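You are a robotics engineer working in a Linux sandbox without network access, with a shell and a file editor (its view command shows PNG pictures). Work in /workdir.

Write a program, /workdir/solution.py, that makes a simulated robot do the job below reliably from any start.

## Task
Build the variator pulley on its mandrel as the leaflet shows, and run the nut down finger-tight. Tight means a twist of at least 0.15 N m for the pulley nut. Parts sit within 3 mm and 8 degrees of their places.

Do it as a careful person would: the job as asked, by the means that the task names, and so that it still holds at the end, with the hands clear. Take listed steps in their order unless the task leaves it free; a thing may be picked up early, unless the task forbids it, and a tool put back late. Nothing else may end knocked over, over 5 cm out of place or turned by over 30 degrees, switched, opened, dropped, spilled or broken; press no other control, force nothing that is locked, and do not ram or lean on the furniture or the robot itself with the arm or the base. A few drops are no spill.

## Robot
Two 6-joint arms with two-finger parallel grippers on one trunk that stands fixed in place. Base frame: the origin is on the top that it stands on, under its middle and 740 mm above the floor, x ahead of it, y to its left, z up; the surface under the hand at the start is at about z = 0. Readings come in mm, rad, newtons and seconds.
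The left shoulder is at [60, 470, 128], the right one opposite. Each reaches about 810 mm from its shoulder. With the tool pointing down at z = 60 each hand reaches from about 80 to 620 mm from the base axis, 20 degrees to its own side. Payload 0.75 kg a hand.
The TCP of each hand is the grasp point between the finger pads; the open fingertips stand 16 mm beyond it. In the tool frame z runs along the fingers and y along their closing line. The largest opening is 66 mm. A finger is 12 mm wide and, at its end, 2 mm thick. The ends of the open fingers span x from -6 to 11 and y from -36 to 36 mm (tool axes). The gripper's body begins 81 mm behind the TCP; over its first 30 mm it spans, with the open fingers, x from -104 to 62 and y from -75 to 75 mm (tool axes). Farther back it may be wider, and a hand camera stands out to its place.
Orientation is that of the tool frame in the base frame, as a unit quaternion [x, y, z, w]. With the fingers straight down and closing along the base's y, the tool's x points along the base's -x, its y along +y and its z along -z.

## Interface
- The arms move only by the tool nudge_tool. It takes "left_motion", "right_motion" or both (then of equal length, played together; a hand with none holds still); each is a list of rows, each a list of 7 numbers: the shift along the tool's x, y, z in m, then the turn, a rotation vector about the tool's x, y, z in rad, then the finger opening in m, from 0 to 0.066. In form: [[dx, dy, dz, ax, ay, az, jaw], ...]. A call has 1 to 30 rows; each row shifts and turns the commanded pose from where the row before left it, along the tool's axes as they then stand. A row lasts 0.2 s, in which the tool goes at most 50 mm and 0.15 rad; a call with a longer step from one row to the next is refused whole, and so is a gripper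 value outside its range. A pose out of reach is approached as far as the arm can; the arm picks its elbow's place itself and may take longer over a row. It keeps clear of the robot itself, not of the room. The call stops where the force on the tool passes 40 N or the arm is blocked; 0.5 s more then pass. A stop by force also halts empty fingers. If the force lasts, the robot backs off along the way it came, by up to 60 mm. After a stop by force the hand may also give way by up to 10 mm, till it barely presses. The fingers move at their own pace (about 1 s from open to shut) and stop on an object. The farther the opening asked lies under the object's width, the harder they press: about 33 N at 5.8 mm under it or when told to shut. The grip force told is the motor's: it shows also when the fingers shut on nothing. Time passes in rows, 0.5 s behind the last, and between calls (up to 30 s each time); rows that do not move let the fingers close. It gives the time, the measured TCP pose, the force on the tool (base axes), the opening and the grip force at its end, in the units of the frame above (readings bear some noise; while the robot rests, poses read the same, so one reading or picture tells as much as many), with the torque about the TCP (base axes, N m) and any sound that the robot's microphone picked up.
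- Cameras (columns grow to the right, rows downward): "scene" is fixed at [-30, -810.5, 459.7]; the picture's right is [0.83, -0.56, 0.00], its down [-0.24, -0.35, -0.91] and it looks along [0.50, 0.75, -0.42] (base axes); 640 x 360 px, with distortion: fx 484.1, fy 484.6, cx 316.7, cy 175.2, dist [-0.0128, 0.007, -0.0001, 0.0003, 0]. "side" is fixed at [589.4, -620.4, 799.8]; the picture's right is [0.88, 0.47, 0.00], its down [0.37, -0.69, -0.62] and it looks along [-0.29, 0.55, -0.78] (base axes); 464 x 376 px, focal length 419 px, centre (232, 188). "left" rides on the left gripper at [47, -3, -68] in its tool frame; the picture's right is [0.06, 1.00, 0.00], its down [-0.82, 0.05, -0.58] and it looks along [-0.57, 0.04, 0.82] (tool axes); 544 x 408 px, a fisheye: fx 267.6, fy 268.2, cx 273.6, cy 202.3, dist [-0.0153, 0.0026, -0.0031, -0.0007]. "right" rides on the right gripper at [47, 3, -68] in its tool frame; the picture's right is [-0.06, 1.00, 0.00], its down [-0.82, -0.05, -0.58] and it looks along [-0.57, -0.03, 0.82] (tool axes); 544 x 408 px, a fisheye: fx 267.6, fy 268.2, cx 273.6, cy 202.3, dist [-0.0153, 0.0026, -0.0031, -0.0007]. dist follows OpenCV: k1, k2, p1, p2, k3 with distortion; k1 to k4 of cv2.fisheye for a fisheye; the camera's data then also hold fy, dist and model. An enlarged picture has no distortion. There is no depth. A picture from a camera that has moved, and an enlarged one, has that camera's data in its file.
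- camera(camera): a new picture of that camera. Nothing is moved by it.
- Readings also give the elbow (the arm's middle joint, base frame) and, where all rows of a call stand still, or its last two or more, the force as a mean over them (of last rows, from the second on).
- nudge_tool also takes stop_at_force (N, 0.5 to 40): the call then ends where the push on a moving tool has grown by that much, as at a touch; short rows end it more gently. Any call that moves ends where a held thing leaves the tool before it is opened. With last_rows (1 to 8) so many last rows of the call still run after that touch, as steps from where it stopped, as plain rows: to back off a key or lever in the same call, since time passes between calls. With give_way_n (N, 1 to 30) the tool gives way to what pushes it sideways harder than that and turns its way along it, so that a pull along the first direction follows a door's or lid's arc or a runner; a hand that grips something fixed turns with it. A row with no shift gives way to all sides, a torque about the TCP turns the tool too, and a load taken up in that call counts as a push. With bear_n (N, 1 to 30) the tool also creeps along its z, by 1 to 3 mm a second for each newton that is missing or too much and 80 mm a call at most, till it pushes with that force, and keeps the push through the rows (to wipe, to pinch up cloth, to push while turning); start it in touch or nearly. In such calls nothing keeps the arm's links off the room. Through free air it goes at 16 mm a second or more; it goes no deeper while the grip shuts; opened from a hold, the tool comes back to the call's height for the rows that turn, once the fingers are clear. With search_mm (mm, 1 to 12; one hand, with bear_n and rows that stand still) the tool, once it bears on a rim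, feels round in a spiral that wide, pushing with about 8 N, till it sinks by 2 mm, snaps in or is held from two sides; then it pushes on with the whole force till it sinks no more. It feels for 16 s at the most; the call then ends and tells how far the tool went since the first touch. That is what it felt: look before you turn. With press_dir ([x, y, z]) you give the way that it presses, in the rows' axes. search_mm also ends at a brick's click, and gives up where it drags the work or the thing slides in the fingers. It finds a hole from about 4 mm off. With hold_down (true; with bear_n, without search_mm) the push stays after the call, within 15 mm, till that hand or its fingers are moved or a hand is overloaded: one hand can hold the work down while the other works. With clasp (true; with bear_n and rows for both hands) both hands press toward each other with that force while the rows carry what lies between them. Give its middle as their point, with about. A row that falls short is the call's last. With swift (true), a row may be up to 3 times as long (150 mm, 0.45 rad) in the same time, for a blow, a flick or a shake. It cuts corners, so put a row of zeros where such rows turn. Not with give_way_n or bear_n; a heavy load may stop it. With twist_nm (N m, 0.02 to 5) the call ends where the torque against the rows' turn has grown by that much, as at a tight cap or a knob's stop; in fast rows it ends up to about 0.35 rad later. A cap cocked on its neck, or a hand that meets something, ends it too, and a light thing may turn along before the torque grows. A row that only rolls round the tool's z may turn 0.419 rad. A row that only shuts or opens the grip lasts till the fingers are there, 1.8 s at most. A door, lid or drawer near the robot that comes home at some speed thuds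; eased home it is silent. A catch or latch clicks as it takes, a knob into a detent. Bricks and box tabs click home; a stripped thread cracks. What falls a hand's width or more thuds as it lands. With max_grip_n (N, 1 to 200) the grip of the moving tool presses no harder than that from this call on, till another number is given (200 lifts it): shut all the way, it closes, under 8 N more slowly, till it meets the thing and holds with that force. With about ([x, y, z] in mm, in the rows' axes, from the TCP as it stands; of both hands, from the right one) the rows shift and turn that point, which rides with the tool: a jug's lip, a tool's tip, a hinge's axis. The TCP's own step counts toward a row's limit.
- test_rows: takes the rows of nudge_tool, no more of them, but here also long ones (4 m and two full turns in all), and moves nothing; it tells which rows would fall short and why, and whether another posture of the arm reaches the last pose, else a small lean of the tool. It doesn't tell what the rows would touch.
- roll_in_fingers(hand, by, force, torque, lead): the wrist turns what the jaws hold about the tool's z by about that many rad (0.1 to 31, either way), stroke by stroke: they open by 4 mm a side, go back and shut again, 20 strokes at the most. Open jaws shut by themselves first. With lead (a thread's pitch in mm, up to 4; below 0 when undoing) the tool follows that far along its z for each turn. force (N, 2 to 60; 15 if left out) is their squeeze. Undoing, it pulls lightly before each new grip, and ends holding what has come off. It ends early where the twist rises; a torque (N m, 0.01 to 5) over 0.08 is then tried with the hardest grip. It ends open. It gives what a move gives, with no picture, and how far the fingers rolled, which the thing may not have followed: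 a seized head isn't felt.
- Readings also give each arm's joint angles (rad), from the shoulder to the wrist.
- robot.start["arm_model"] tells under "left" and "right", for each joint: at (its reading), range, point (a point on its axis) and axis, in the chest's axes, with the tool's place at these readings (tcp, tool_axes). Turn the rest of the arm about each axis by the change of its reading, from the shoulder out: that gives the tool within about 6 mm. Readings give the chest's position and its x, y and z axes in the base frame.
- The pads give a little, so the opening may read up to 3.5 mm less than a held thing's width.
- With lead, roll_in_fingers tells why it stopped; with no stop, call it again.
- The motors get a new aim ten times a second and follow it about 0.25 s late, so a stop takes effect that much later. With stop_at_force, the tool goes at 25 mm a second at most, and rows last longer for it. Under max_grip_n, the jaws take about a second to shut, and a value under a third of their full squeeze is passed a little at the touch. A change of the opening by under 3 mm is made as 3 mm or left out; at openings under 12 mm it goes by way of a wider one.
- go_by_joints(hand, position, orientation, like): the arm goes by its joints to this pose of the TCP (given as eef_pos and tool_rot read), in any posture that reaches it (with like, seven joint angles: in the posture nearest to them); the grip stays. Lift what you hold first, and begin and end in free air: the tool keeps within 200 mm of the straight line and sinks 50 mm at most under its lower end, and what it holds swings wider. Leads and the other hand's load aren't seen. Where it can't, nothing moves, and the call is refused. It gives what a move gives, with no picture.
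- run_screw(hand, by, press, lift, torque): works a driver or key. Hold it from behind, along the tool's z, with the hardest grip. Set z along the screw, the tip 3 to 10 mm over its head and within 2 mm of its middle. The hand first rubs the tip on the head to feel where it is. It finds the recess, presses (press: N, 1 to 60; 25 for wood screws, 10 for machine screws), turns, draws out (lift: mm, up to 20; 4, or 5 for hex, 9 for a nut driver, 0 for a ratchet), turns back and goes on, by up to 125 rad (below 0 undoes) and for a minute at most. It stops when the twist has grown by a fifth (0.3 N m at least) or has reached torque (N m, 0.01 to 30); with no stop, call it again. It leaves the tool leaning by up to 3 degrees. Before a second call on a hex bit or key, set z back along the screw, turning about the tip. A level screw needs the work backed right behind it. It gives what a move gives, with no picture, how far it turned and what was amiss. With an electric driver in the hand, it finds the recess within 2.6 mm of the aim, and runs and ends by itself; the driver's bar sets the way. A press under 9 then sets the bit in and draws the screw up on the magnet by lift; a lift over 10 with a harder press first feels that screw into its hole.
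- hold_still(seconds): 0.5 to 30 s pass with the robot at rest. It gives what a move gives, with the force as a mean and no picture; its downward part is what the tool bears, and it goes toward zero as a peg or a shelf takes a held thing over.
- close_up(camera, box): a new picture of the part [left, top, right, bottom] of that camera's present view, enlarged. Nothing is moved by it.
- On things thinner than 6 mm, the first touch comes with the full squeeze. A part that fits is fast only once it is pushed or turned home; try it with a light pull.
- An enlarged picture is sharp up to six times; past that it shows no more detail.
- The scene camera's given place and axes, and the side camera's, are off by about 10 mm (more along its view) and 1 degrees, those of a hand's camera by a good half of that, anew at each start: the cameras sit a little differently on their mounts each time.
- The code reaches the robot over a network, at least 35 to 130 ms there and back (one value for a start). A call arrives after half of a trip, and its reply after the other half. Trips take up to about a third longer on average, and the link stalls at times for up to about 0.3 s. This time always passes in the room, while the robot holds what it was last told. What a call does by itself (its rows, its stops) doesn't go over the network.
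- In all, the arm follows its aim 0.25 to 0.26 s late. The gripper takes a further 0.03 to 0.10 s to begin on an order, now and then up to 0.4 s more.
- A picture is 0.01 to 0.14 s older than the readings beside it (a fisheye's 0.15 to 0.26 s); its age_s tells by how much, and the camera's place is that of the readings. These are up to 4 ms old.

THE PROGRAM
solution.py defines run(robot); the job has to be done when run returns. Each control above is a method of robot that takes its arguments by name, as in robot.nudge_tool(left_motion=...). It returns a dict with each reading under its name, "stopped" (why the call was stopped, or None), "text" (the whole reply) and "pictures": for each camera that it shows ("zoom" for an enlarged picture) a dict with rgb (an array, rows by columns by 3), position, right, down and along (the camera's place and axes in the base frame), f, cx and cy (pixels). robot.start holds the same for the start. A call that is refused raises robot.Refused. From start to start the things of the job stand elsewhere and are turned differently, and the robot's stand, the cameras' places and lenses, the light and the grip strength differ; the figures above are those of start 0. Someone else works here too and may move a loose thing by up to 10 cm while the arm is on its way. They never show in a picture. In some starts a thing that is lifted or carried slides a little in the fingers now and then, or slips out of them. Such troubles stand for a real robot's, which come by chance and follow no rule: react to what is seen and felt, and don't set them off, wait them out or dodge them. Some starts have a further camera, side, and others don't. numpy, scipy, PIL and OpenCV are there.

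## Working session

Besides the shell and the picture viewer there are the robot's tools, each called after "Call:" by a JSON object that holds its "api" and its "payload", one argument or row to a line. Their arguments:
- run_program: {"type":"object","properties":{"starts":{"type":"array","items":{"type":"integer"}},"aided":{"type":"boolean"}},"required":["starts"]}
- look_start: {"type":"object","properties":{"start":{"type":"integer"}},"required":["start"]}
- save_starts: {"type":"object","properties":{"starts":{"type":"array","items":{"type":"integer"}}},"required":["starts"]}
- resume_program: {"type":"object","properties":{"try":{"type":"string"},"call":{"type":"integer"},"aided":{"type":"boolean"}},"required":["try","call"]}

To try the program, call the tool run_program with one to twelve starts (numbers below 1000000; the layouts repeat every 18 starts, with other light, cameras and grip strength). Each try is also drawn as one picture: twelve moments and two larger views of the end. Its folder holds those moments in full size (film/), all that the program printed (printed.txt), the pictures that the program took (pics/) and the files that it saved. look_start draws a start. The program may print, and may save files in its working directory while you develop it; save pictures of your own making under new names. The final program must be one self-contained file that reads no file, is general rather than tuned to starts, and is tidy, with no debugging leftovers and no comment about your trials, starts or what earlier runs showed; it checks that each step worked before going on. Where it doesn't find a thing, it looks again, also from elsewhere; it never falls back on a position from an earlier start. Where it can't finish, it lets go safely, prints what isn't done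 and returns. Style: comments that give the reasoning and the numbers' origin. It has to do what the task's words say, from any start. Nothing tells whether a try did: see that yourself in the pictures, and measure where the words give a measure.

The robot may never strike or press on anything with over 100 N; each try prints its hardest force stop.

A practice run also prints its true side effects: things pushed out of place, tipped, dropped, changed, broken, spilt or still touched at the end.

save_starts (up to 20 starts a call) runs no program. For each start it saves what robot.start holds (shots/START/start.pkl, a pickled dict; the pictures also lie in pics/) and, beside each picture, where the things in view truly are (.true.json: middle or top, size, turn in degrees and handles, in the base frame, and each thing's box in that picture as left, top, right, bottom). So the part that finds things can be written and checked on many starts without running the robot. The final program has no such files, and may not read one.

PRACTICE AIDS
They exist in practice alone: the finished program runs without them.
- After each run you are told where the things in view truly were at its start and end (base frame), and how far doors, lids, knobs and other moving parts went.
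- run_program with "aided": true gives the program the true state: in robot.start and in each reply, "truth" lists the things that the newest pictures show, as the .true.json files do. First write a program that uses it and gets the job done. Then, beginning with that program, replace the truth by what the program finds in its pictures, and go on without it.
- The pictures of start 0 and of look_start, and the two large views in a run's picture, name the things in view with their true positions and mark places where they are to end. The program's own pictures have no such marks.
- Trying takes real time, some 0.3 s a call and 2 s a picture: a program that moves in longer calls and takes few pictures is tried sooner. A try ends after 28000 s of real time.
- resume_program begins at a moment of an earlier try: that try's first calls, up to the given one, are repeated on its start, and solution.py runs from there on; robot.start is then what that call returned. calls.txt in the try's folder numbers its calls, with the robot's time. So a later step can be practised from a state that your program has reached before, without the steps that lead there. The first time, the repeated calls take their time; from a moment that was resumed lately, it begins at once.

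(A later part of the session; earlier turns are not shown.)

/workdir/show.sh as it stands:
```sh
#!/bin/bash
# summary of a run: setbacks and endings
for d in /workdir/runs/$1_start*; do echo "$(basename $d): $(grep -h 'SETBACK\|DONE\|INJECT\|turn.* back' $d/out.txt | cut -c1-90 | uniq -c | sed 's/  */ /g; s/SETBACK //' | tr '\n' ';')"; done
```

Call:
{"api": "run_program", "payload": {
  "starts": [126,127,128,129,130,131,132,133,134,135,136,137]
}}

```text
start 126: the program ran to its end; ended at 1169 s after 678 calls; force stops 0; side effects: none; picture: runs/051_start126/film.png
truly, at the start (base frame, mm): steel bush middle [361.0, 151.0, 17.0], turned 87.0 degrees; sliding pulley face middle [159.0, 35.0, 19.0], turned 27.0 degrees; ramp plate middle [429.0, 235.0, 5.0], turned 24.0 degrees; roller weight middle [291.0, -270.0, 17.0], turned -90.0 degrees; roller weight middle [291.0, -315.0, 17.0], turned -91.0 degrees; roller weight middle [291.0, -360.0, 17.0], turned -90.0 degrees; roller weight middle [329.0, -270.0, 17.0], turned -90.0 degrees; roller weight middle [329.0, -315.0, 17.0], turned -90.0 degrees; roller weight middle [329.0, -360.0, 17.0], turned -90.0 degrees; slide guide middle [330.0, -139.0, 20.0], turned 106.0 degrees; slide guide middle [439.0, -263.0, 18.0], turned 93.0 degrees; slide guide middle [309.0, -392.0, 18.0], turned 153.0 degrees; thick washer middle [417.0, -394.0, 18.0], turned -90.0 degrees; pulley nut middle [217.0, -189.0, 7.0], turned -30.0 degrees
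truly, at the end (base frame, mm): steel bush middle [390.0, -110.0, 61.0], turned 59.0 degrees; sliding pulley face middle [390.0, -110.0, 63.0], turned -118.0 degrees; ramp plate middle [390.0, -110.0, 82.0], turned 1.0 degrees; roller weight middle [404.0, -132.0, 67.0], turned -58.0 degrees; roller weight middle [401.0, -87.0, 67.0], turned -118.0 degrees; roller weight middle [416.0, -109.0, 67.0], turned 3.0 degrees; roller weight middle [376.0, -88.0, 67.0], turned 122.0 degrees; roller weight middle [377.0, -133.0, 67.0], turned -118.0 degrees; slide guide middle [357.0, -93.0, 80.0], turned 153.0 degrees; slide guide middle [421.0, -90.0, 80.0], turned 32.0 degrees; slide guide middle [391.0, -147.0, 80.0], turned -88.0 degrees; thick washer middle [390.0, -109.0, 89.0], turned -71.0 degrees; pulley nut middle [390.0, -110.0, 97.0], turned -106.0 degrees
The pulley is built, and the nut is down and tight with about 0.33 N m.

start 127: the program ran to its end; ended at 1297 s after 789 calls; force stops 0; side effects: none; picture: runs/051_start127/film.png
truly, at the start (base frame, mm): steel bush middle [213.0, 307.0, 17.0], turned -43.0 degrees; sliding pulley face middle [213.0, -48.0, 19.0], turned 168.0 degrees; ramp plate middle [255.0, 119.0, 5.0], turned -107.0 degrees; roller weight middle [291.0, -220.0, 17.0], turned -90.0 degrees; roller weight middle [291.0, -265.0, 17.0], turned -90.0 degrees; roller weight middle [291.0, -310.0, 17.0], turned -90.0 degrees; roller weight middle [329.0, -220.0, 17.0], turned -90.0 degrees; roller weight middle [329.0, -265.0, 17.0], turned -90.0 degrees; roller weight middle [329.0, -310.0, 17.0], turned -90.0 degrees; slide guide middle [348.0, 52.0, 10.0], turned -111.0 degrees; slide guide middle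 [283.0, -411.0, 10.0], turned 108.0 degrees; slide guide middle [131.0, -215.0, 10.0], turned 73.0 degrees; thick washer middle [417.0, -344.0, 18.0], turned -90.0 degrees; pulley nut middle [504.0, 149.0, 7.0], turned 31.0 degrees; leaflet middle [576.0, -120.0, 133.0], turned -94.0 degrees
truly, at the end (base frame, mm): steel bush middle [390.0, -60.0, 61.0], turned -50.0 degrees; sliding pulley face middle [391.0, -60.0, 63.0], turned 119.0 degrees; ramp plate middle [391.0, -60.0, 82.0], turned -122.0 degrees; roller weight middle [403.0, -83.0, 67.0], turned 119.0 degrees; roller weight middle [404.0, -38.0, 67.0], turned -121.0 degrees; roller weight middle [365.0, -60.0, 67.0], turned -1.0 degrees; roller weight middle [417.0, -61.0, 67.0], turned -1.0 degrees; roller weight middle [378.0, -38.0, 67.0], turned -61.0 degrees; roller weight middle [377.0, -82.0, 67.0], turned -121.0 degrees; slide guide middle [358.0, -41.0, 80.0], turned 149.0 degrees; slide guide middle [390.0, -97.0, 80.0], turned -91.0 degrees; slide guide middle [423.0, -42.0, 80.0], turned 29.0 degrees; thick washer middle [390.0, -60.0, 89.0], turned -15.0 degrees; pulley nut middle [390.0, -60.0, 97.0], turned -125.0 degrees
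The pulley is built, and the nut is down and tight with about 0.34 N m.

start 128: the program ran to its end; ended at 1135 s after 558 calls; force stops 0; side effects: none; picture: runs/051_start128/film.png
truly, at the start (base frame, mm): steel bush middle [361.0, 169.0, 17.0], turned 111.0 degrees; sliding pulley face middle [195.0, 172.0, 19.0], turned -125.0 degrees; ramp plate middle [367.0, 467.0, 5.0], turned -171.0 degrees; roller weight middle [291.0, -120.0, 17.0], turned -90.0 degrees; roller weight middle [291.0, -165.0, 17.0], turned -90.0 degrees; roller weight middle [291.0, -210.0, 17.0], turned -90.0 degrees; roller weight middle [329.0, -120.0, 17.0], turned -90.0 degrees; roller weight middle [329.0, -165.0, 17.0], turned -90.0 degrees; roller weight middle [329.0, -210.0, 17.0], turned -96.0 degrees; slide guide middle [473.0, -39.0, 10.0], turned 177.0 degrees; slide guide middle [209.0, -155.0, 10.0], turned -106.0 degrees; slide guide middle [282.0, 52.0, 10.0], turned -154.0 degrees; thick washer middle [417.0, -244.0, 18.0], turned -90.0 degrees; pulley nut middle [243.0, 360.0, 7.0], turned -114.0 degrees; leaflet middle [608.0, 72.0, 133.0], turned -89.0 degrees
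truly, at the end (base frame, mm): steel bush middle [390.0, 40.0, 61.0], turned 74.0 degrees; sliding pulley face middle [390.0, 40.0, 63.0], turned -124.0 degrees; ramp plate middle [390.0, 40.0, 82.0], turned 116.0 degrees; roller weight middle [402.0, 17.0, 67.0], turned -62.0 degrees; roller weight middle [405.0, 61.0, 67.0], turned -124.0 degrees; roller weight middle [364.0, 42.0, 67.0], turned 175.0 degrees; roller weight middle [416.0, 38.0, 67.0], turned -4.0 degrees; roller weight middle [379.0, 64.0, 67.0], turned -63.0 degrees; roller weight middle [375.0, 19.0, 67.0], turned -124.0 degrees; slide guide middle [473.0, -39.0, 10.0], turned 177.0 degrees; slide guide middle [424.0, 57.0, 80.0], turned 27.0 degrees; slide guide middle [388.0, 3.0, 80.0], turned -94.0 degrees; thick washer middle [417.0, -244.0, 18.0], turned -90.0 degrees; pulley nut middle [243.0, 360.0, 7.0], turned -114.0 degrees
slide guide: it cannot be made out in the fingers
Not done: no slide guide was found. Still to do: 1 x slide guide, 1 x washer, 1 x nut, tightening the nut.

start 129: the program ran to its end; ended at 1313 s after 758 calls; force stops 0; side effects: none; picture: runs/051_start129/film.png
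truly, at the start (base frame, mm): steel bush middle [247.0, 340.0, 17.0], turned -147.0 degrees; sliding pulley face middle [212.0, 101.0, 19.0], turned 6.0 degrees; ramp plate middle [496.0, 344.0, 5.0], turned -135.0 degrees; roller weight middle [291.0, -170.0, 17.0], turned -90.0 degrees; roller weight middle [291.0, -215.0, 17.0], turned -90.0 degrees; roller weight middle [292.0, -260.0, 17.0], turned -92.0 degrees; roller weight middle [329.0, -170.0, 17.0], turned -90.0 degrees; roller weight middle [329.0, -215.0, 17.0], turned -90.0 degrees; roller weight middle [329.0, -260.0, 17.0], turned -90.0 degrees; slide guide middle [122.0, -200.0, 10.0], turned -93.0 degrees; slide guide middle [494.0, -238.0, 10.0], turned -108.0 degrees; slide guide middle [469.0, -87.0, 10.0], turned 171.0 degrees; thick washer middle [417.0, -294.0, 18.0], turned -90.0 degrees; pulley nut middle [460.0, 120.0, 7.0], turned -140.0 degrees; leaflet middle [601.0, 6.0, 133.0], turned -92.0 degrees
truly, at the end (base frame, mm): steel bush middle [390.0, -10.0, 61.0], turned -159.0 degrees; sliding pulley face middle [390.0, -11.0, 63.0], turned 0.0 degrees; ramp plate middle [390.0, -10.0, 82.0], turned -121.0 degrees; roller weight middle [403.0, -33.0, 67.0], turned 120.0 degrees; roller weight middle [403.0, 12.0, 67.0], turned -120.0 degrees; roller weight middle [416.0, -10.0, 67.0], turned -180.0 degrees; roller weight middle [364.0, -10.0, 67.0], turned 0.0 degrees; slide guide middle [422.0, 8.0, 80.0], turned 30.0 degrees; slide guide middle [390.0, -47.0, 80.0], turned -90.0 degrees; slide guide middle [358.0, 8.0, 80.0], turned 150.0 degrees; thick washer middle [390.0, -10.0, 89.0], turned -48.0 degrees; pulley nut middle [390.0, -10.0, 97.0], turned -167.0 degrees
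slide guide: it is not as it was
slide guide: it stuck 10 mm above its seat
nut: the fingers missed it
The pulley is built, and the nut is down and tight with about 0.30 N m.

start 130: the program ran to its end; ended at 1091 s after 643 calls; force stops 0; side effects: none; picture: runs/051_start130/film.png
truly, at the start (base frame, mm): steel bush middle [341.0, -57.0, 17.0], turned -154.0 degrees; sliding pulley face middle [226.0, 158.0, 19.0], turned 113.0 degrees; ramp plate middle [248.0, 351.0, 5.0], turned -109.0 degrees; roller weight middle [141.0, -220.0, 17.0], turned -90.0 degrees; roller weight middle [141.0, -265.0, 17.0], turned -90.0 degrees; roller weight middle [141.0, -310.0, 17.0], turned -90.0 degrees; roller weight middle [179.0, -220.0, 17.0], turned -90.0 degrees; roller weight middle [179.0, -265.0, 17.0], turned -90.0 degrees; roller weight middle [179.0, -310.0, 17.0], turned -90.0 degrees; slide guide middle [333.0, -330.0, 10.0], turned 138.0 degrees; slide guide middle [144.0, -128.0, 10.0], turned -39.0 degrees; slide guide middle [321.0, -257.0, 10.0], turned 113.0 degrees; thick washer middle [267.0, -344.0, 18.0], turned -90.0 degrees; pulley nut middle [344.0, -107.0, 7.0], turned -93.0 degrees; leaflet middle [489.0, -97.0, 133.0], turned -90.0 degrees
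truly, at the end (base frame, mm): steel bush middle [240.0, -60.0, 61.0], turned -154.0 degrees; sliding pulley face middle [240.0, -60.0, 63.0], turned 122.0 degrees; ramp plate middle [240.0, -60.0, 82.0], turned -120.0 degrees; roller weight middle [214.0, -60.0, 67.0], turned -178.0 degrees; roller weight middle [254.0, -82.0, 67.0], turned 122.0 degrees; roller weight middle [266.0, -59.0, 67.0], turned 2.0 degrees; roller weight middle [252.0, -37.0, 67.0], turned -118.0 degrees; roller weight middle [227.0, -38.0, 67.0], turned 122.0 degrees; roller weight middle [227.0, -83.0, 67.0], turned -118.0 degrees; slide guide middle [241.0, -97.0, 80.0], turned -89.0 degrees; slide guide middle [208.0, -42.0, 80.0], turned 152.0 degrees; slide guide middle [272.0, -41.0, 80.0], turned 31.0 degrees; thick washer middle [240.0, -60.0, 89.0], turned -66.0 degrees; pulley nut middle [240.0, -60.0, 97.0], turned -106.0 degrees
The pulley is built, and the nut is down and tight with about 0.23 N m.

start 131: the program ran to its end; ended at 1114 s after 668 calls; force stops 0; side effects: none; picture: runs/051_start131/film.png
truly, at the start (base frame, mm): steel bush middle [164.0, -11.0, 17.0], turned -43.0 degrees; sliding pulley face middle [201.0, 183.0, 19.0], turned 79.0 degrees; ramp plate middle [435.0, 355.0, 5.0], turned 119.0 degrees; roller weight middle [241.0, -120.0, 17.0], turned -90.0 degrees; roller weight middle [241.0, -165.0, 17.0], turned -90.0 degrees; roller weight middle [241.0, -210.0, 17.0], turned -90.0 degrees; roller weight middle [279.0, -120.0, 17.0], turned -90.0 degrees; roller weight middle [279.0, -165.0, 17.0], turned -90.0 degrees; roller weight middle [279.0, -210.0, 17.0], turned -90.0 degrees; slide guide middle [406.0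, 205.0, 10.0], turned -109.0 degrees; slide guide middle [513.0, -269.0, 10.0], turned 111.0 degrees; slide guide middle [367.0, 178.0, 10.0], turned 55.0 degrees; thick washer middle [367.0, -244.0, 18.0], turned -90.0 degrees; pulley nut middle [201.0, 45.0, 7.0], turned 65.0 degrees; leaflet middle [584.0, 40.0, 133.0], turned -90.0 degrees
truly, at the end (base frame, mm): steel bush middle [340.0, 40.0, 61.0], turned 16.0 degrees; sliding pulley face middle [340.0, 40.0, 63.0], turned 120.0 degrees; ramp plate middle [340.0, 40.0, 82.0], turned -1.0 degrees; roller weight middle [366.0, 40.0, 67.0], turned 0.0 degrees; roller weight middle [353.0, 62.0, 67.0], turned -120.0 degrees; roller weight middle [314.0, 39.0, 67.0], turned 0.0 degrees; roller weight middle [353.0, 18.0, 67.0], turned -60.0 degrees; roller weight middle [327.0, 62.0, 67.0], turned -60.0 degrees; roller weight middle [327.0, 17.0, 67.0], turned -120.0 degrees; slide guide middle [340.0, 3.0, 80.0], turned -90.0 degrees; slide guide middle [308.0, 58.0, 80.0], turned 150.0 degrees; slide guide middle [372.0, 58.0, 80.0], turned 30.0 degrees; thick washer middle [340.0, 40.0, 89.0], turned -61.0 degrees; pulley nut middle [340.0, 40.0, 97.0], turned 68.0 degrees
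ramp plate: the left hand was stopped: stopped in row 4 (left hand): the held thing left the tool; the commanded pose is now the measured one
The pulley is built, and the nut is down and tight with about 0.33 N m.

start 132: the program ran to its end; ended at 1108 s after 669 calls; force stops 0; side effects: none; picture: runs/051_start132/film.png
truly, at the start (base frame, mm): steel bush middle [325.0, 234.0, 17.0], turned 113.0 degrees; sliding pulley face middle [149.0, 139.0, 19.0], turned -169.0 degrees; ramp plate middle [399.0, 389.0, 5.0], turned -94.0 degrees; roller weight middle [191.0, -70.0, 17.0], turned -90.0 degrees; roller weight middle [191.0, -115.0, 17.0], turned -90.0 degrees; roller weight middle [193.0, -160.0, 17.0], turned -88.0 degrees; roller weight middle [229.0, -70.0, 17.0], turned -90.0 degrees; roller weight middle [229.0, -115.0, 17.0], turned -90.0 degrees; roller weight middle [229.0, -160.0, 17.0], turned -90.0 degrees; slide guide middle [323.0, 155.0, 20.0], turned -120.0 degrees; slide guide middle [500.0, -202.0, 10.0], turned -117.0 degrees; slide guide middle [225.0, -195.0, 18.0], turned -88.0 degrees; thick washer middle [317.0, -194.0, 18.0], turned -90.0 degrees; pulley nut middle [144.0, 44.0, 7.0], turned 72.0 degrees; leaflet middle [508.0, 91.0, 133.0], turned -96.0 degrees
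truly, at the end (base frame, mm): steel bush middle [290.0, 90.0, 61.0], turned 106.0 degrees; sliding pulley face middle [290.0, 90.0, 63.0], turned -118.0 degrees; ramp plate middle [290.0, 90.0, 82.0], turned -119.0 degrees; roller weight middle [303.0, 67.0, 67.0], turned -58.0 degrees; roller weight middle [277.0, 112.0, 67.0], turned -58.0 degrees; roller weight middle [278.0, 67.0, 67.0], turned -118.0 degrees; roller weight middle [316.0, 90.0, 67.0], turned 2.0 degrees; roller weight middle [303.0, 112.0, 67.0], turned -118.0 degrees; roller weight middle [265.0, 89.0, 67.0], turned 2.0 degrees; slide guide middle [291.0, 52.0, 80.0], turned -89.0 degrees; slide guide middle [258.0, 108.0, 80.0], turned 151.0 degrees; slide guide middle [322.0, 109.0, 80.0], turned 31.0 degrees; thick washer middle [291.0, 90.0, 89.0], turned -51.0 degrees; pulley nut middle [290.0, 90.0, 97.0], turned 132.0 degrees
The pulley is built, and the nut is down and tight with about 0.32 N m.

start 133: the program ran to its end; ended at 1382 s after 827 calls; force stops 0; side effects: none; picture: runs/051_start133/film.png
truly, at the start (base frame, mm): steel bush middle [332.0, 207.0, 17.0], turned -57.0 degrees; sliding pulley face middle [208.0, 309.0, 19.0], turned 175.0 degrees; ramp plate middle [377.0, 472.0, 5.0], turned 92.0 degrees; roller weight middle [141.0, -70.0, 17.0], turned -90.0 degrees; roller weight middle [141.0, -115.0, 17.0], turned -90.0 degrees; roller weight middle [141.0, -160.0, 17.0], turned -90.0 degrees; roller weight middle [179.0, -70.0, 17.0], turned -90.0 degrees; roller weight middle [179.0, -115.0, 17.0], turned -90.0 degrees; roller weight middle [179.0, -160.0, 17.0], turned -90.0 degrees; slide guide middle [106.0, 79.0, 10.0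], turned 28.0 degrees; slide guide middle [346.0, -212.0, 10.0], turned 96.0 degrees; slide guide middle [-45.0, -60.0, 10.0], turned 108.0 degrees; thick washer middle [267.0, -194.0, 18.0], turned -90.0 degrees; pulley nut middle [327.0, -40.0, 7.0], turned -60.0 degrees; leaflet middle [471.0, 30.0, 133.0], turned -89.0 degrees
truly, at the end (base frame, mm): steel bush middle [240.0, 90.0, 61.0], turned -54.0 degrees; sliding pulley face middle [240.0, 90.0, 63.0], turned 121.0 degrees; ramp plate middle [240.0, 90.0, 82.0], turned 0.0 degrees; roller weight middle [214.0, 91.0, 67.0], turned 1.0 degrees; roller weight middle [228.0, 68.0, 67.0], turned -119.0 degrees; roller weight middle [228.0, 113.0, 67.0], turned -59.0 degrees; roller weight middle [253.0, 68.0, 67.0], turned -59.0 degrees; roller weight middle [266.0, 91.0, 67.0], turned 1.0 degrees; roller weight middle [253.0, 113.0, 67.0], turned -119.0 degrees; slide guide middle [272.0, 109.0, 80.0], turned 30.0 degrees; slide guide middle [240.0, 53.0, 80.0], turned -89.0 degrees; slide guide middle [209.0, 109.0, 80.0], turned 150.0 degrees; thick washer middle [241.0, 90.0, 89.0], turned -43.0 degrees; pulley nut middle [240.0, 90.0, 97.0], turned -108.0 degrees
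slide guide: the right hand was stopped: out of reach
The pulley is built, and the nut is down and tight with about 0.30 N m.

start 134: the program ran to its end; ended at 1850 s after 1150 calls; force stops 0; side effects: none; picture: runs/051_start134/film.png
truly, at the start (base frame, mm): steel bush middle [179.0, 185.0, 17.0], turned 17.0 degrees; sliding pulley face middle [231.0, 80.0, 19.0], turned 115.0 degrees; ramp plate middle [386.0, 239.0, 5.0], turned -132.0 degrees; roller weight middle [191.0, -270.0, 17.0], turned -90.0 degrees; roller weight middle [191.0, -315.0, 17.0], turned -90.0 degrees; roller weight middle [191.0, -360.0, 17.0], turned -90.0 degrees; roller weight middle [229.0, -270.0, 17.0], turned -90.0 degrees; roller weight middle [229.0, -315.0, 17.0], turned -90.0 degrees; roller weight middle [229.0, -360.0, 17.0], turned -90.0 degrees; slide guide middle [356.0, 63.0, 10.0], turned 114.0 degrees; slide guide middle [206.0, -35.0, 10.0], turned -58.0 degrees; slide guide middle [296.0, -199.0, 10.0], turned -26.0 degrees; thick washer middle [317.0, -394.0, 18.0], turned -90.0 degrees; pulley nut middle [174.0, -99.0, 7.0], turned -86.0 degrees; leaflet middle [493.0, -75.0, 133.0], turned -89.0 degrees
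truly, at the end (base frame, mm): steel bush middle [290.0, -110.0, 61.0], turned 73.0 degrees; sliding pulley face middle [290.0, -109.0, 63.0], turned 117.0 degrees; ramp plate middle [290.0, -110.0, 82.0], turned 117.0 degrees; roller weight middle [301.0, -133.0, 67.0], turned -63.0 degrees; roller weight middle [316.0, -110.0, 67.0], turned 177.0 degrees; roller weight middle [264.0, -108.0, 67.0], turned 177.0 degrees; roller weight middle [304.0, -87.0, 67.0], turned -123.0 degrees; roller weight middle [278.0, -86.0, 67.0], turned -63.0 degrees; roller weight middle [276.0, -131.0, 67.0], turned -123.0 degrees; slide guide middle [323.0, -93.0, 80.0], turned 27.0 degrees; slide guide middle [288.0, -147.0, 80.0], turned -93.0 degrees; slide guide middle [259.0, -89.0, 80.0], turned 145.0 degrees; thick washer middle [290.0, -110.0, 89.0], turned -71.0 degrees; pulley nut middle [290.0, -110.0, 97.0], turned -170.0 degrees
slide guide: it stuck 11 mm above its seat
slide guide: it stuck 11 mm above its seat
slide guide: it stuck 12 mm above its seat
slide guide: it stuck 10 mm above its seat
slide guide: it stuck 10 mm above its seat
slide guide: it stuck 11 mm above its seat
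slide guide: it stuck 11 mm above its seat
slide guide: it stuck 11 mm above its seat
slide guide: it stuck 10 mm above its seat
slide guide: it stuck 10 mm above its seat
The pulley is built, and the nut is down and tight with about 0.33 N m.

start 135: the program ran to its end; ended at 1226 s after 745 calls; force stops 0; side effects: none; picture: runs/051_start135/film.png
truly, at the start (base frame, mm): steel bush middle [291.0, 364.0, 17.0], turned -120.0 degrees; sliding pulley face middle [253.0, 140.0, 19.0], turned 79.0 degrees; ramp plate middle [432.0, 345.0, 5.0], turned 18.0 degrees; roller weight middle [291.0, -120.0, 17.0], turned -90.0 degrees; roller weight middle [296.0, -165.0, 17.0], turned -89.0 degrees; roller weight middle [295.0, -210.0, 17.0], turned -90.0 degrees; roller weight middle [329.0, -120.0, 17.0], turned -90.0 degrees; roller weight middle [329.0, -165.0, 17.0], turned -90.0 degrees; roller weight middle [329.0, -210.0, 17.0], turned -90.0 degrees; slide guide middle [466.0, -152.0, 10.0], turned 33.0 degrees; slide guide middle [421.0, 139.0, 6.0], turned 83.0 degrees; slide guide middle [283.0, 51.0, 10.0], turned -62.0 degrees; thick washer middle [410.0, -186.0, 13.0], turned -89.0 degrees; pulley nut middle [481.0, -59.0, 7.0], turned 53.0 degrees; leaflet middle [627.0, 2.0, 133.0], turned -91.0 degrees
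truly, at the end (base frame, mm): steel bush middle [390.0, 40.0, 61.0], turned -148.0 degrees; sliding pulley face middle [390.0, 40.0, 63.0], turned 122.0 degrees; ramp plate middle [390.0, 40.0, 82.0], turned 1.0 degrees; roller weight middle [404.0, 18.0, 67.0], turned -58.0 degrees; roller weight middle [403.0, 63.0, 67.0], turned -118.0 degrees; roller weight middle [364.0, 39.0, 67.0], turned 2.0 degrees; roller weight middle [416.0, 40.0, 67.0], turned -178.0 degrees; roller weight middle [376.0, 62.0, 67.0], turned -58.0 degrees; roller weight middle [378.0, 17.0, 67.0], turned -118.0 degrees; slide guide middle [422.0, 59.0, 80.0], turned 31.0 degrees; slide guide middle [358.0, 57.0, 80.0], turned 151.0 degrees; slide guide middle [391.0, 2.0, 80.0], turned -89.0 degrees; thick washer middle [390.0, 39.0, 89.0], turned -134.0 degrees; pulley nut middle [390.0, 40.0, 97.0], turned 72.0 degrees
The pulley is built, and the nut is down and tight with about 0.35 N m.

start 136: the program ran to its end; ended at 1280 s after 764 calls; force stops 0; side effects: none; picture: runs/051_start136/film.png
truly, at the start (base frame, mm): steel bush middle [141.0, 44.0, 17.0], turned -116.0 degrees; sliding pulley face middle [211.0, 287.0, 19.0], turned 23.0 degrees; ramp plate middle [224.0, 496.0, 5.0], turned 143.0 degrees; roller weight middle [143.0, -70.0, 17.0], turned -89.0 degrees; roller weight middle [141.0, -115.0, 17.0], turned -90.0 degrees; roller weight middle [141.0, -160.0, 17.0], turned -90.0 degrees; roller weight middle [179.0, -70.0, 17.0], turned -90.0 degrees; roller weight middle [179.0, -115.0, 17.0], turned -90.0 degrees; roller weight middle [179.0, -160.0, 17.0], turned -90.0 degrees; slide guide middle [295.0, -290.0, 10.0],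 turned 61.0 degrees; slide guide middle [109.0, 5.0, 10.0], turned -174.0 degrees; slide guide middle [336.0, 130.0, 10.0], turned 162.0 degrees; thick washer middle [271.0, -171.0, 10.0], turned -97.0 degrees; pulley nut middle [330.0, -36.0, 7.0], turned 128.0 degrees; leaflet middle [484.0, 90.0, 133.0], turned -90.0 degrees
truly, at the end (base frame, mm): steel bush middle [240.0, 90.0, 61.0], turned -164.0 degrees; sliding pulley face middle [240.0, 90.0, 63.0], turned 2.0 degrees; ramp plate middle [240.0, 90.0, 82.0], turned 120.0 degrees; roller weight middle [228.0, 68.0, 67.0], turned -118.0 degrees; roller weight middle [214.0, 89.0, 67.0], turned 2.0 degrees; roller weight middle [226.0, 112.0, 67.0], turned -59.0 degrees; roller weight middle [253.0, 68.0, 67.0], turned -59.0 degrees; roller weight middle [253.0, 113.0, 67.0], turned -118.0 degrees; roller weight middle [266.0, 91.0, 67.0], turned 2.0 degrees; slide guide middle [272.0, 109.0, 80.0], turned 31.0 degrees; slide guide middle [208.0, 108.0, 80.0], turned 151.0 degrees; slide guide middle [241.0, 53.0, 80.0], turned -89.0 degrees; thick washer middle [240.0, 90.0, 89.0], turned -105.0 degrees; pulley nut middle [240.0, 90.0, 97.0], turned 73.0 degrees
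The pulley is built, and the nut is down and tight with about 0.30 N m.

start 137: the program ran to its end; ended at 1260 s after 743 calls; force stops 0; side effects: none; picture: runs/051_start137/film.png
truly, at the start (base frame, mm): steel bush middle [215.0, 68.0, 17.0], turned -33.0 degrees; sliding pulley face middle [146.0, 242.0, 19.0], turned 131.0 degrees; ramp plate middle [437.0, 218.0, 5.0], turned -114.0 degrees; roller weight middle [291.0, -220.0, 17.0], turned -90.0 degrees; roller weight middle [291.0, -265.0, 17.0], turned -90.0 degrees; roller weight middle [291.0, -310.0, 17.0], turned -90.0 degrees; roller weight middle [329.0, -220.0, 17.0], turned -90.0 degrees; roller weight middle [329.0, -265.0, 17.0], turned -90.0 degrees; roller weight middle [321.0, -310.0, 17.0], turned -89.0 degrees; slide guide middle [367.0, 78.0, 10.0], turned -138.0 degrees; slide guide middle [294.0, 109.0, 10.0], turned -81.0 degrees; slide guide middle [272.0, -55.0, 10.0], turned 42.0 degrees; thick washer middle [420.0, -279.0, 12.0], turned -102.0 degrees; pulley nut middle [442.0, 54.0, 7.0], turned 70.0 degrees; leaflet middle [636.0, -101.0, 133.0], turned -91.0 degrees
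truly, at the end (base frame, mm): steel bush middle [390.0, -60.0, 61.0], turned -62.0 degrees; sliding pulley face middle [390.0, -60.0, 63.0], turned 119.0 degrees; ramp plate middle [390.0, -60.0, 82.0], turned -122.0 degrees; roller weight middle [402.0, -83.0, 67.0], turned -61.0 degrees; roller weight middle [403.0, -38.0, 67.0], turned -121.0 degrees; roller weight middle [364.0, -60.0, 67.0], turned 179.0 degrees; roller weight middle [416.0, -60.0, 67.0], turned 179.0 degrees; roller weight middle [377.0, -37.0, 67.0], turned -61.0 degrees; roller weight middle [376.0, -82.0, 67.0], turned -121.0 degrees; slide guide middle [358.0, -41.0, 80.0], turned 149.0 degrees; slide guide middle [422.0, -42.0, 80.0], turned 29.0 degrees; slide guide middle [389.0, -97.0, 80.0], turned -91.0 degrees; thick washer middle [391.0, -60.0, 89.0], turned -148.0 degrees; pulley nut middle [390.0, -60.0, 97.0], turned 10.0 degrees
The pulley is built, and the nut is down and tight with about 0.32 N m.
```

```bash
cd /workdir && ./show.sh 051 && tail -60 runs/051_start128/out.txt | cut -c1-220 && head -60 runs/051_start128/out.txt | cut -c1-220
```

```text
051_start126:  1 DONE 0.33 0.16;
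051_start127:  1 turn back -4.5; 1 turned back 0.1; 1 DONE 0.34 -0.18;
051_start128:  1 it cannot be made out in the fingers; 1 NOT DONE no slide guide was found;
051_start129:  1 it is not as it was; 1 it stuck 10 mm above its seat; 1 turn back 6.6; 1 turned back 0.8; 1 the fingers missed it; 1 DONE 0.3 -0.22;
051_start130:  1 DONE 0.22 0.0;
051_start131:  1 the left hand was stopped: stopped in row 4 (left hand): the held thing left the t; 1 DONE 0.32 0.18;
051_start132:  1 DONE 0.32 0.2;
051_start133:  1 the right hand was stopped: out of reach; 1 DONE 0.3 -0.32;
051_start134:  2 it stuck 11 mm above its seat; 1 it stuck 12 mm above its seat; 2 it stuck 10 mm above its seat; 3 it stuck 11 mm above its seat; 2 it stuck 10 mm above its seat; 1 DONE 0.32 -0.1;
051_start135:  1 DONE 0.35 0.22;
051_start136:  1 DONE 0.3 0.27;
051_start137:  1 turn back -4.2; 1 turned back -0.5; 1 DONE 0.32 -0.11;
   sink -4.5 [ 1.662 -0.294 -0.706] [2.5, -2.3, 8.8]
  stack 0.72 111 [-0.11  -0.188 -0.005] [ 0.266 -0.286 -1.97 ]
    [k074]
    [k075]
   colour 0.96
  SEATED slide guide 0.84 120 2.5 0.5 [-1.066  0.263  2.329  0.225  0.409  0.487]
search slide guide None
examine [472. -38.   0.] 24 [('slide guide', 0.48, 24), ('slide guide', 0.48, 24), ('slide guide', 0.47, 23)]
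examine [482. -50.   0.] 18 [('slide guide', 0.47, 22), ('slide guide', 0.47, 21), ('slide guide', 0.47, 21)]
  REACH [-1.286 -0.778  2.382 -0.462  1.667  0.79 ] [('right hand out of reach, approached as far as the arm can', "row 22 (row 22: the arm would meet the robot's body; short by 10.0 mm and 0.052 rad)")]
examine [-118. -624.    0.] 66 [('slide guide', 0.23, -34), ('slide guide', 0.25, -37), ('slide guide', 0.21, -41)]
examine [266. -94.   0.] 14 [('slide guide', 0.57, 56), ('slide guide', 0.57, 54), ('slide guide', 0.54, 42)]
examine [266. -94.   0.] 14 [('slide guide', 0.45, 14), ('slide guide', 0.44, 14), ('slide guide', 0.42, 5)]
examine [ 362. -126.    0.] 20 []
examine [396.  -82.   11.5] 16 [('slide guide', 0.59, 42), ('slide guide', 0.57, 35), ('slide guide', 0.49, 24)]
examine [396.  -82.   11.5] 16 [('slide guide', 0.44, 13), ('slide guide', 0.44, 12), ('slide guide', 0.39, -3)]
  stack 0.73 115 [-0.657  1.033 -0.94 ] [-0.222  0.208  0.091]
    [k076]
    [k077]
   colour 0.74
  SEATED slide guide 0.56 26 8.0 15.1 [-2.888  1.37   8.3    4.211 14.449 -1.167]
find_on [(0.66, 59), (0.53, 33), (0.53, 33), (0.61, 54), (0.67, 89), (0.68, 91)]
  stack 0.72 96 [ 1.277 -0.573  0.363] [ 0.038 -0.168 -0.145]
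    [k078]
    [k079]
   colour 0.33
  SEATED slide guide 0.0 29 2.7 15.4 [ 0.577  3.761 -1.37  12.367 -9.238 -5.699]
find_on [(0.57, 50), (0.56, 32), (0.51, 38), (0.7, 22), (0.57, 61), (0.5, 34)]
examine [472. -38.   0.] 24 [('slide guide', 0.48, 24), ('slide guide', 0.48, 24), ('slide guide', 0.47, 22)]
examine [390. -82.   8.] 24 [('slide guide', 0.42, 5), ('slide guide', 0.42, 5), ('slide guide', 0.41, 3)]
examine [266. -94.   0.] 14 [('slide guide', 0.45, 13), ('slide guide', 0.42, 6), ('slide guide', 0.41, 4)]
  stack 0.73 112 [-1.133 -0.191 -0.195] [-0.133 -0.185  0.211]
    [k080]
    [k081]
   colour 0.61
  SEATED slide guide 0.34 -14 2.5 6.1 [-1.411  0.569  2.462  1.902  5.787  9.573]
find_on [(0.57, 57), (0.54, 35), (0.54, 50), (0.58, 66), (0.56, 55), (0.52, 38)]
  stack 0.69 90 [ 0.234  0.4   -0.38 ] [-0.15   0.454  0.356]
    [k082]
    [k083]
   colour 0.15
  SEATED slide guide 0.0 -24 0.9 5.6 [ 0.376 -0.914 -0.626 -2.919 -4.726  2.904]
find_on [(0.63, 77), (0.0, 0), (0.58, 18), (0.53, 36), (0.57, 53), (0.61, 73)]
examine [472. -38.   0.] 32 [('slide guide', 0.47, 23), ('slide guide', 0.48, 23), ('slide guide', 0.48, 22)]
examine [ 394. -110.    8.] 22 []
examine [ 438. -112.    8.] 16 [('slide guide', 0.5, 40), ('slide guide', 0.56, 40), ('slide guide', 0.47, 24)]
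examine [ 438. -112.    8.] 16 []
  stack 0.74 113 [ 0.414 -0.188  0.587] [-0.047 -0.285 -0.383]
    [k084]
    [k085]
   colour 0.6
  SEATED slide guide 0.41 2 3.2 8.9 [-2.389  1.26   3.069  3.546  8.226  8.194]
find_on [(0.58, 60), (0.49, 28), (0.57, 55), (0.58, 63), (0.55, 32), (0.56, 44)]
  stack 0.69 91 [-0.558 -0.027 -0.466] [-0.16   0.427  0.247]
    [k086]
    [k087]
   colour 0.18
  SEATED slide guide 0.0 -25 1.2 4.5 [ 0.063 -0.63  -0.829 -1.403 -4.229  1.357]
find_on [(0.63, 78), (0.0, 0), (0.44, 9), (0.68, 43), (0.5, 31), (0.63, 79)]
NOT DONE no slide guide was found
rough [(0.58, array([390.,  40.])), (0.47, array([362.,  60.]))]
sight left 0.8 [ 1.603  0.303 -2.546  0.341 -0.43  -0.668]
sight left 0.85 [ 1.096  0.861  0.412 -0.022 -0.25   0.02 ]
sight left 0.81 [-0.177 -0.034 -0.153  0.022  0.234 -0.058]
sight left 0.85 [-0.278 -0.004  0.062  0.037  0.028  0.035]
sight left 0.85 [-0.02   1.281 -0.767 -0.008 -0.216 -0.119]
sight right 0.79 [-13.382 -18.477  12.123   1.126   1.372  -0.735]
sight right 0.84 [-7.785 21.194  4.166  0.15  -0.384 -0.366]
sight right 0.79 [ 1.657  5.048  0.516 -0.473  0.184 -0.117]
sight right 0.81 [-7.53   0.202 -1.37  -0.641  0.139  0.404]
sight right 0.75 [ 2.839 -1.647  0.117  0.111  0.085 -0.419]
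tray 0.69 (0.7387743603376549, 305.23569866422713) (0.4699238587182521, 64.19010230335543) [  27.19  -219.269   -0.169] 0.38730870640560544
    [k001]
examine [196. 172.   0.] 116 [('sliding face', 0.74, 341), ('sliding face', 0.74, 340), ('ramp plate', 0.35, -39)]
examine [362. 460.   0.] 84 [('ramp plate', 0.77, 284), ('ramp plate', 0.35, -41)]
examine [ 290. -212.    8.] 18 [('roller', 0.75, 112), ('roller', 0.75, 112), ('roller', 0.29, -37)]
examine [ 330. -212.    8.] 18 [('roller', 0.76, 117), ('roller', 0.76, 116), ('roller', 0.33, -22)]
examine [ 290. -166.    8.] 18 [('roller', 0.75, 114), ('roller', 0.75, 114), ('roller', 0.3, -32)]
examine [ 330. -166.    8.] 18 [('roller', 0.76, 114), ('roller', 0.76, 114), ('roller', 0.29, -35)]
examine [ 290. -120.    8.] 20 [('roller', 0.75, 114), ('roller', 0.75, 114), ('roller', 0.3, -32)]
examine [ 328. -120.    8.] 18 [('roller', 0.76, 115), ('roller', 0.76, 115), ('roller', 0.31, -29)]
examine [ 418.  -246.    18.4] 32 [('washer', 0.79, 141), ('washer', 0.79, 138), ('washer', 0.79, 138)]
examine [ 208. -156.    0.] 22 [('slide guide', 0.74, 114), ('slide guide', 0.74, 114), ('slide guide', 0.7, 90)]
examine [366. 164.   0.] 24 [('steel bush', 0.81, 178), ('slide guide', 0.49, 28), ('slide guide', 0.38, -7)]
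examine [242. 354.   0.] 28 [('nut', 0.77, 147), ('nut', 0.77, 147), ('nut', 0.51, 29)]
examine [282.  46.   0.] 24 [('slide guide', 0.77, 108), ('slide guide', 0.77, 108), ('slide guide', 0.63, 78)]
examine [472. -38.   0.] 26 [('slide guide', 0.47, 24), ('slide guide', 0.47, 20), ('slide guide', 0.47, 20)]
examine [390. -82.   8.] 20 [('slide guide', 0.43, 7), ('slide guide', 0.41, 3), ('slide guide', 0.41, 3)]
examine [ 350. -242.    0.] 12 [('slide guide', 0.45, 19), ('slide guide', 0.45, 15), ('slide guide', 0.43, 10)]
survey 213.0 [('sliding face', array([193.787, 168.489,  19.17 ])), ('ramp plate', array([368.536, 463.903,   6.1  ])), ('roller', array([ 289.52 , -212.541,   17.782])), ('roller', array([ 327.626, -212.305,   18.064]))
choose steel bush 1.2 left 6 skew [0. 0. 0.] [359.145 166.489  16.621] 228.9
  hover 0.81 178 [ 1.146  1.489  0.755  0.164  0.018 -0.   ]
    [k002]
  colour 1.0
   creep 37.2 3.88
   creep 17.9 0.48
   creep 7.8 0.19
   creep 3.0 0.19
   sink 2.0 [ 0.082 -0.395  2.402] [0.8, -2.0, 4.4]
   sink 0.0 [-0.162  0.172  0.299] [0.9, -0.9, 3.6]
  grip 18.6 33.0 [-0.04   0.412 -0.433]
   firm 0.82 154  moved 0.82 154
  hold 0.82 154 [-0.131  0.13  -0.013  0.183  0.032 -0.045] 18.6
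    [k003]
deliver left True [388.111  37.739  44.4  ] lean 14
  stack 0.8 111 [-0.522  0.067  0.475] [ 0.008 -0.025  0.   ]
    [k004]
   firm 0.80 147  moved 0.80 146
  hold 0.8 147 [ 0.034  0.047  0.078 -0.116  0.023  0.029] 18.6
    [k005]
   creep 13.8 1.16
   creep 5.7 0.49
   creep 1.6 0.10
   sink 56.1 [-0.07  -0.213 56.455] [1.0, -0.8, 3.7]
   sink 51.1 [-0.351 -0.051 51.015] [1.7, -1.3, 4.1]
   sink 46.1 [-0.005 -0.249 46.266] [1.6, -0.5, 3.6]
   sink 41.1 [-0.453  0.563 40.524] [0.2, 0.4, 3.2]
   sink 36.1 [ 0.001 -0.075 36.491] [1.1, -1.6, 3.0]
   sink 31.1 [ 0.038  0.29  31.344] [0.8, -1.7, 3.5]
   sink 26.1 [ 0.185  0.268 26.253] [1.5, -1.2, 2.9]
```

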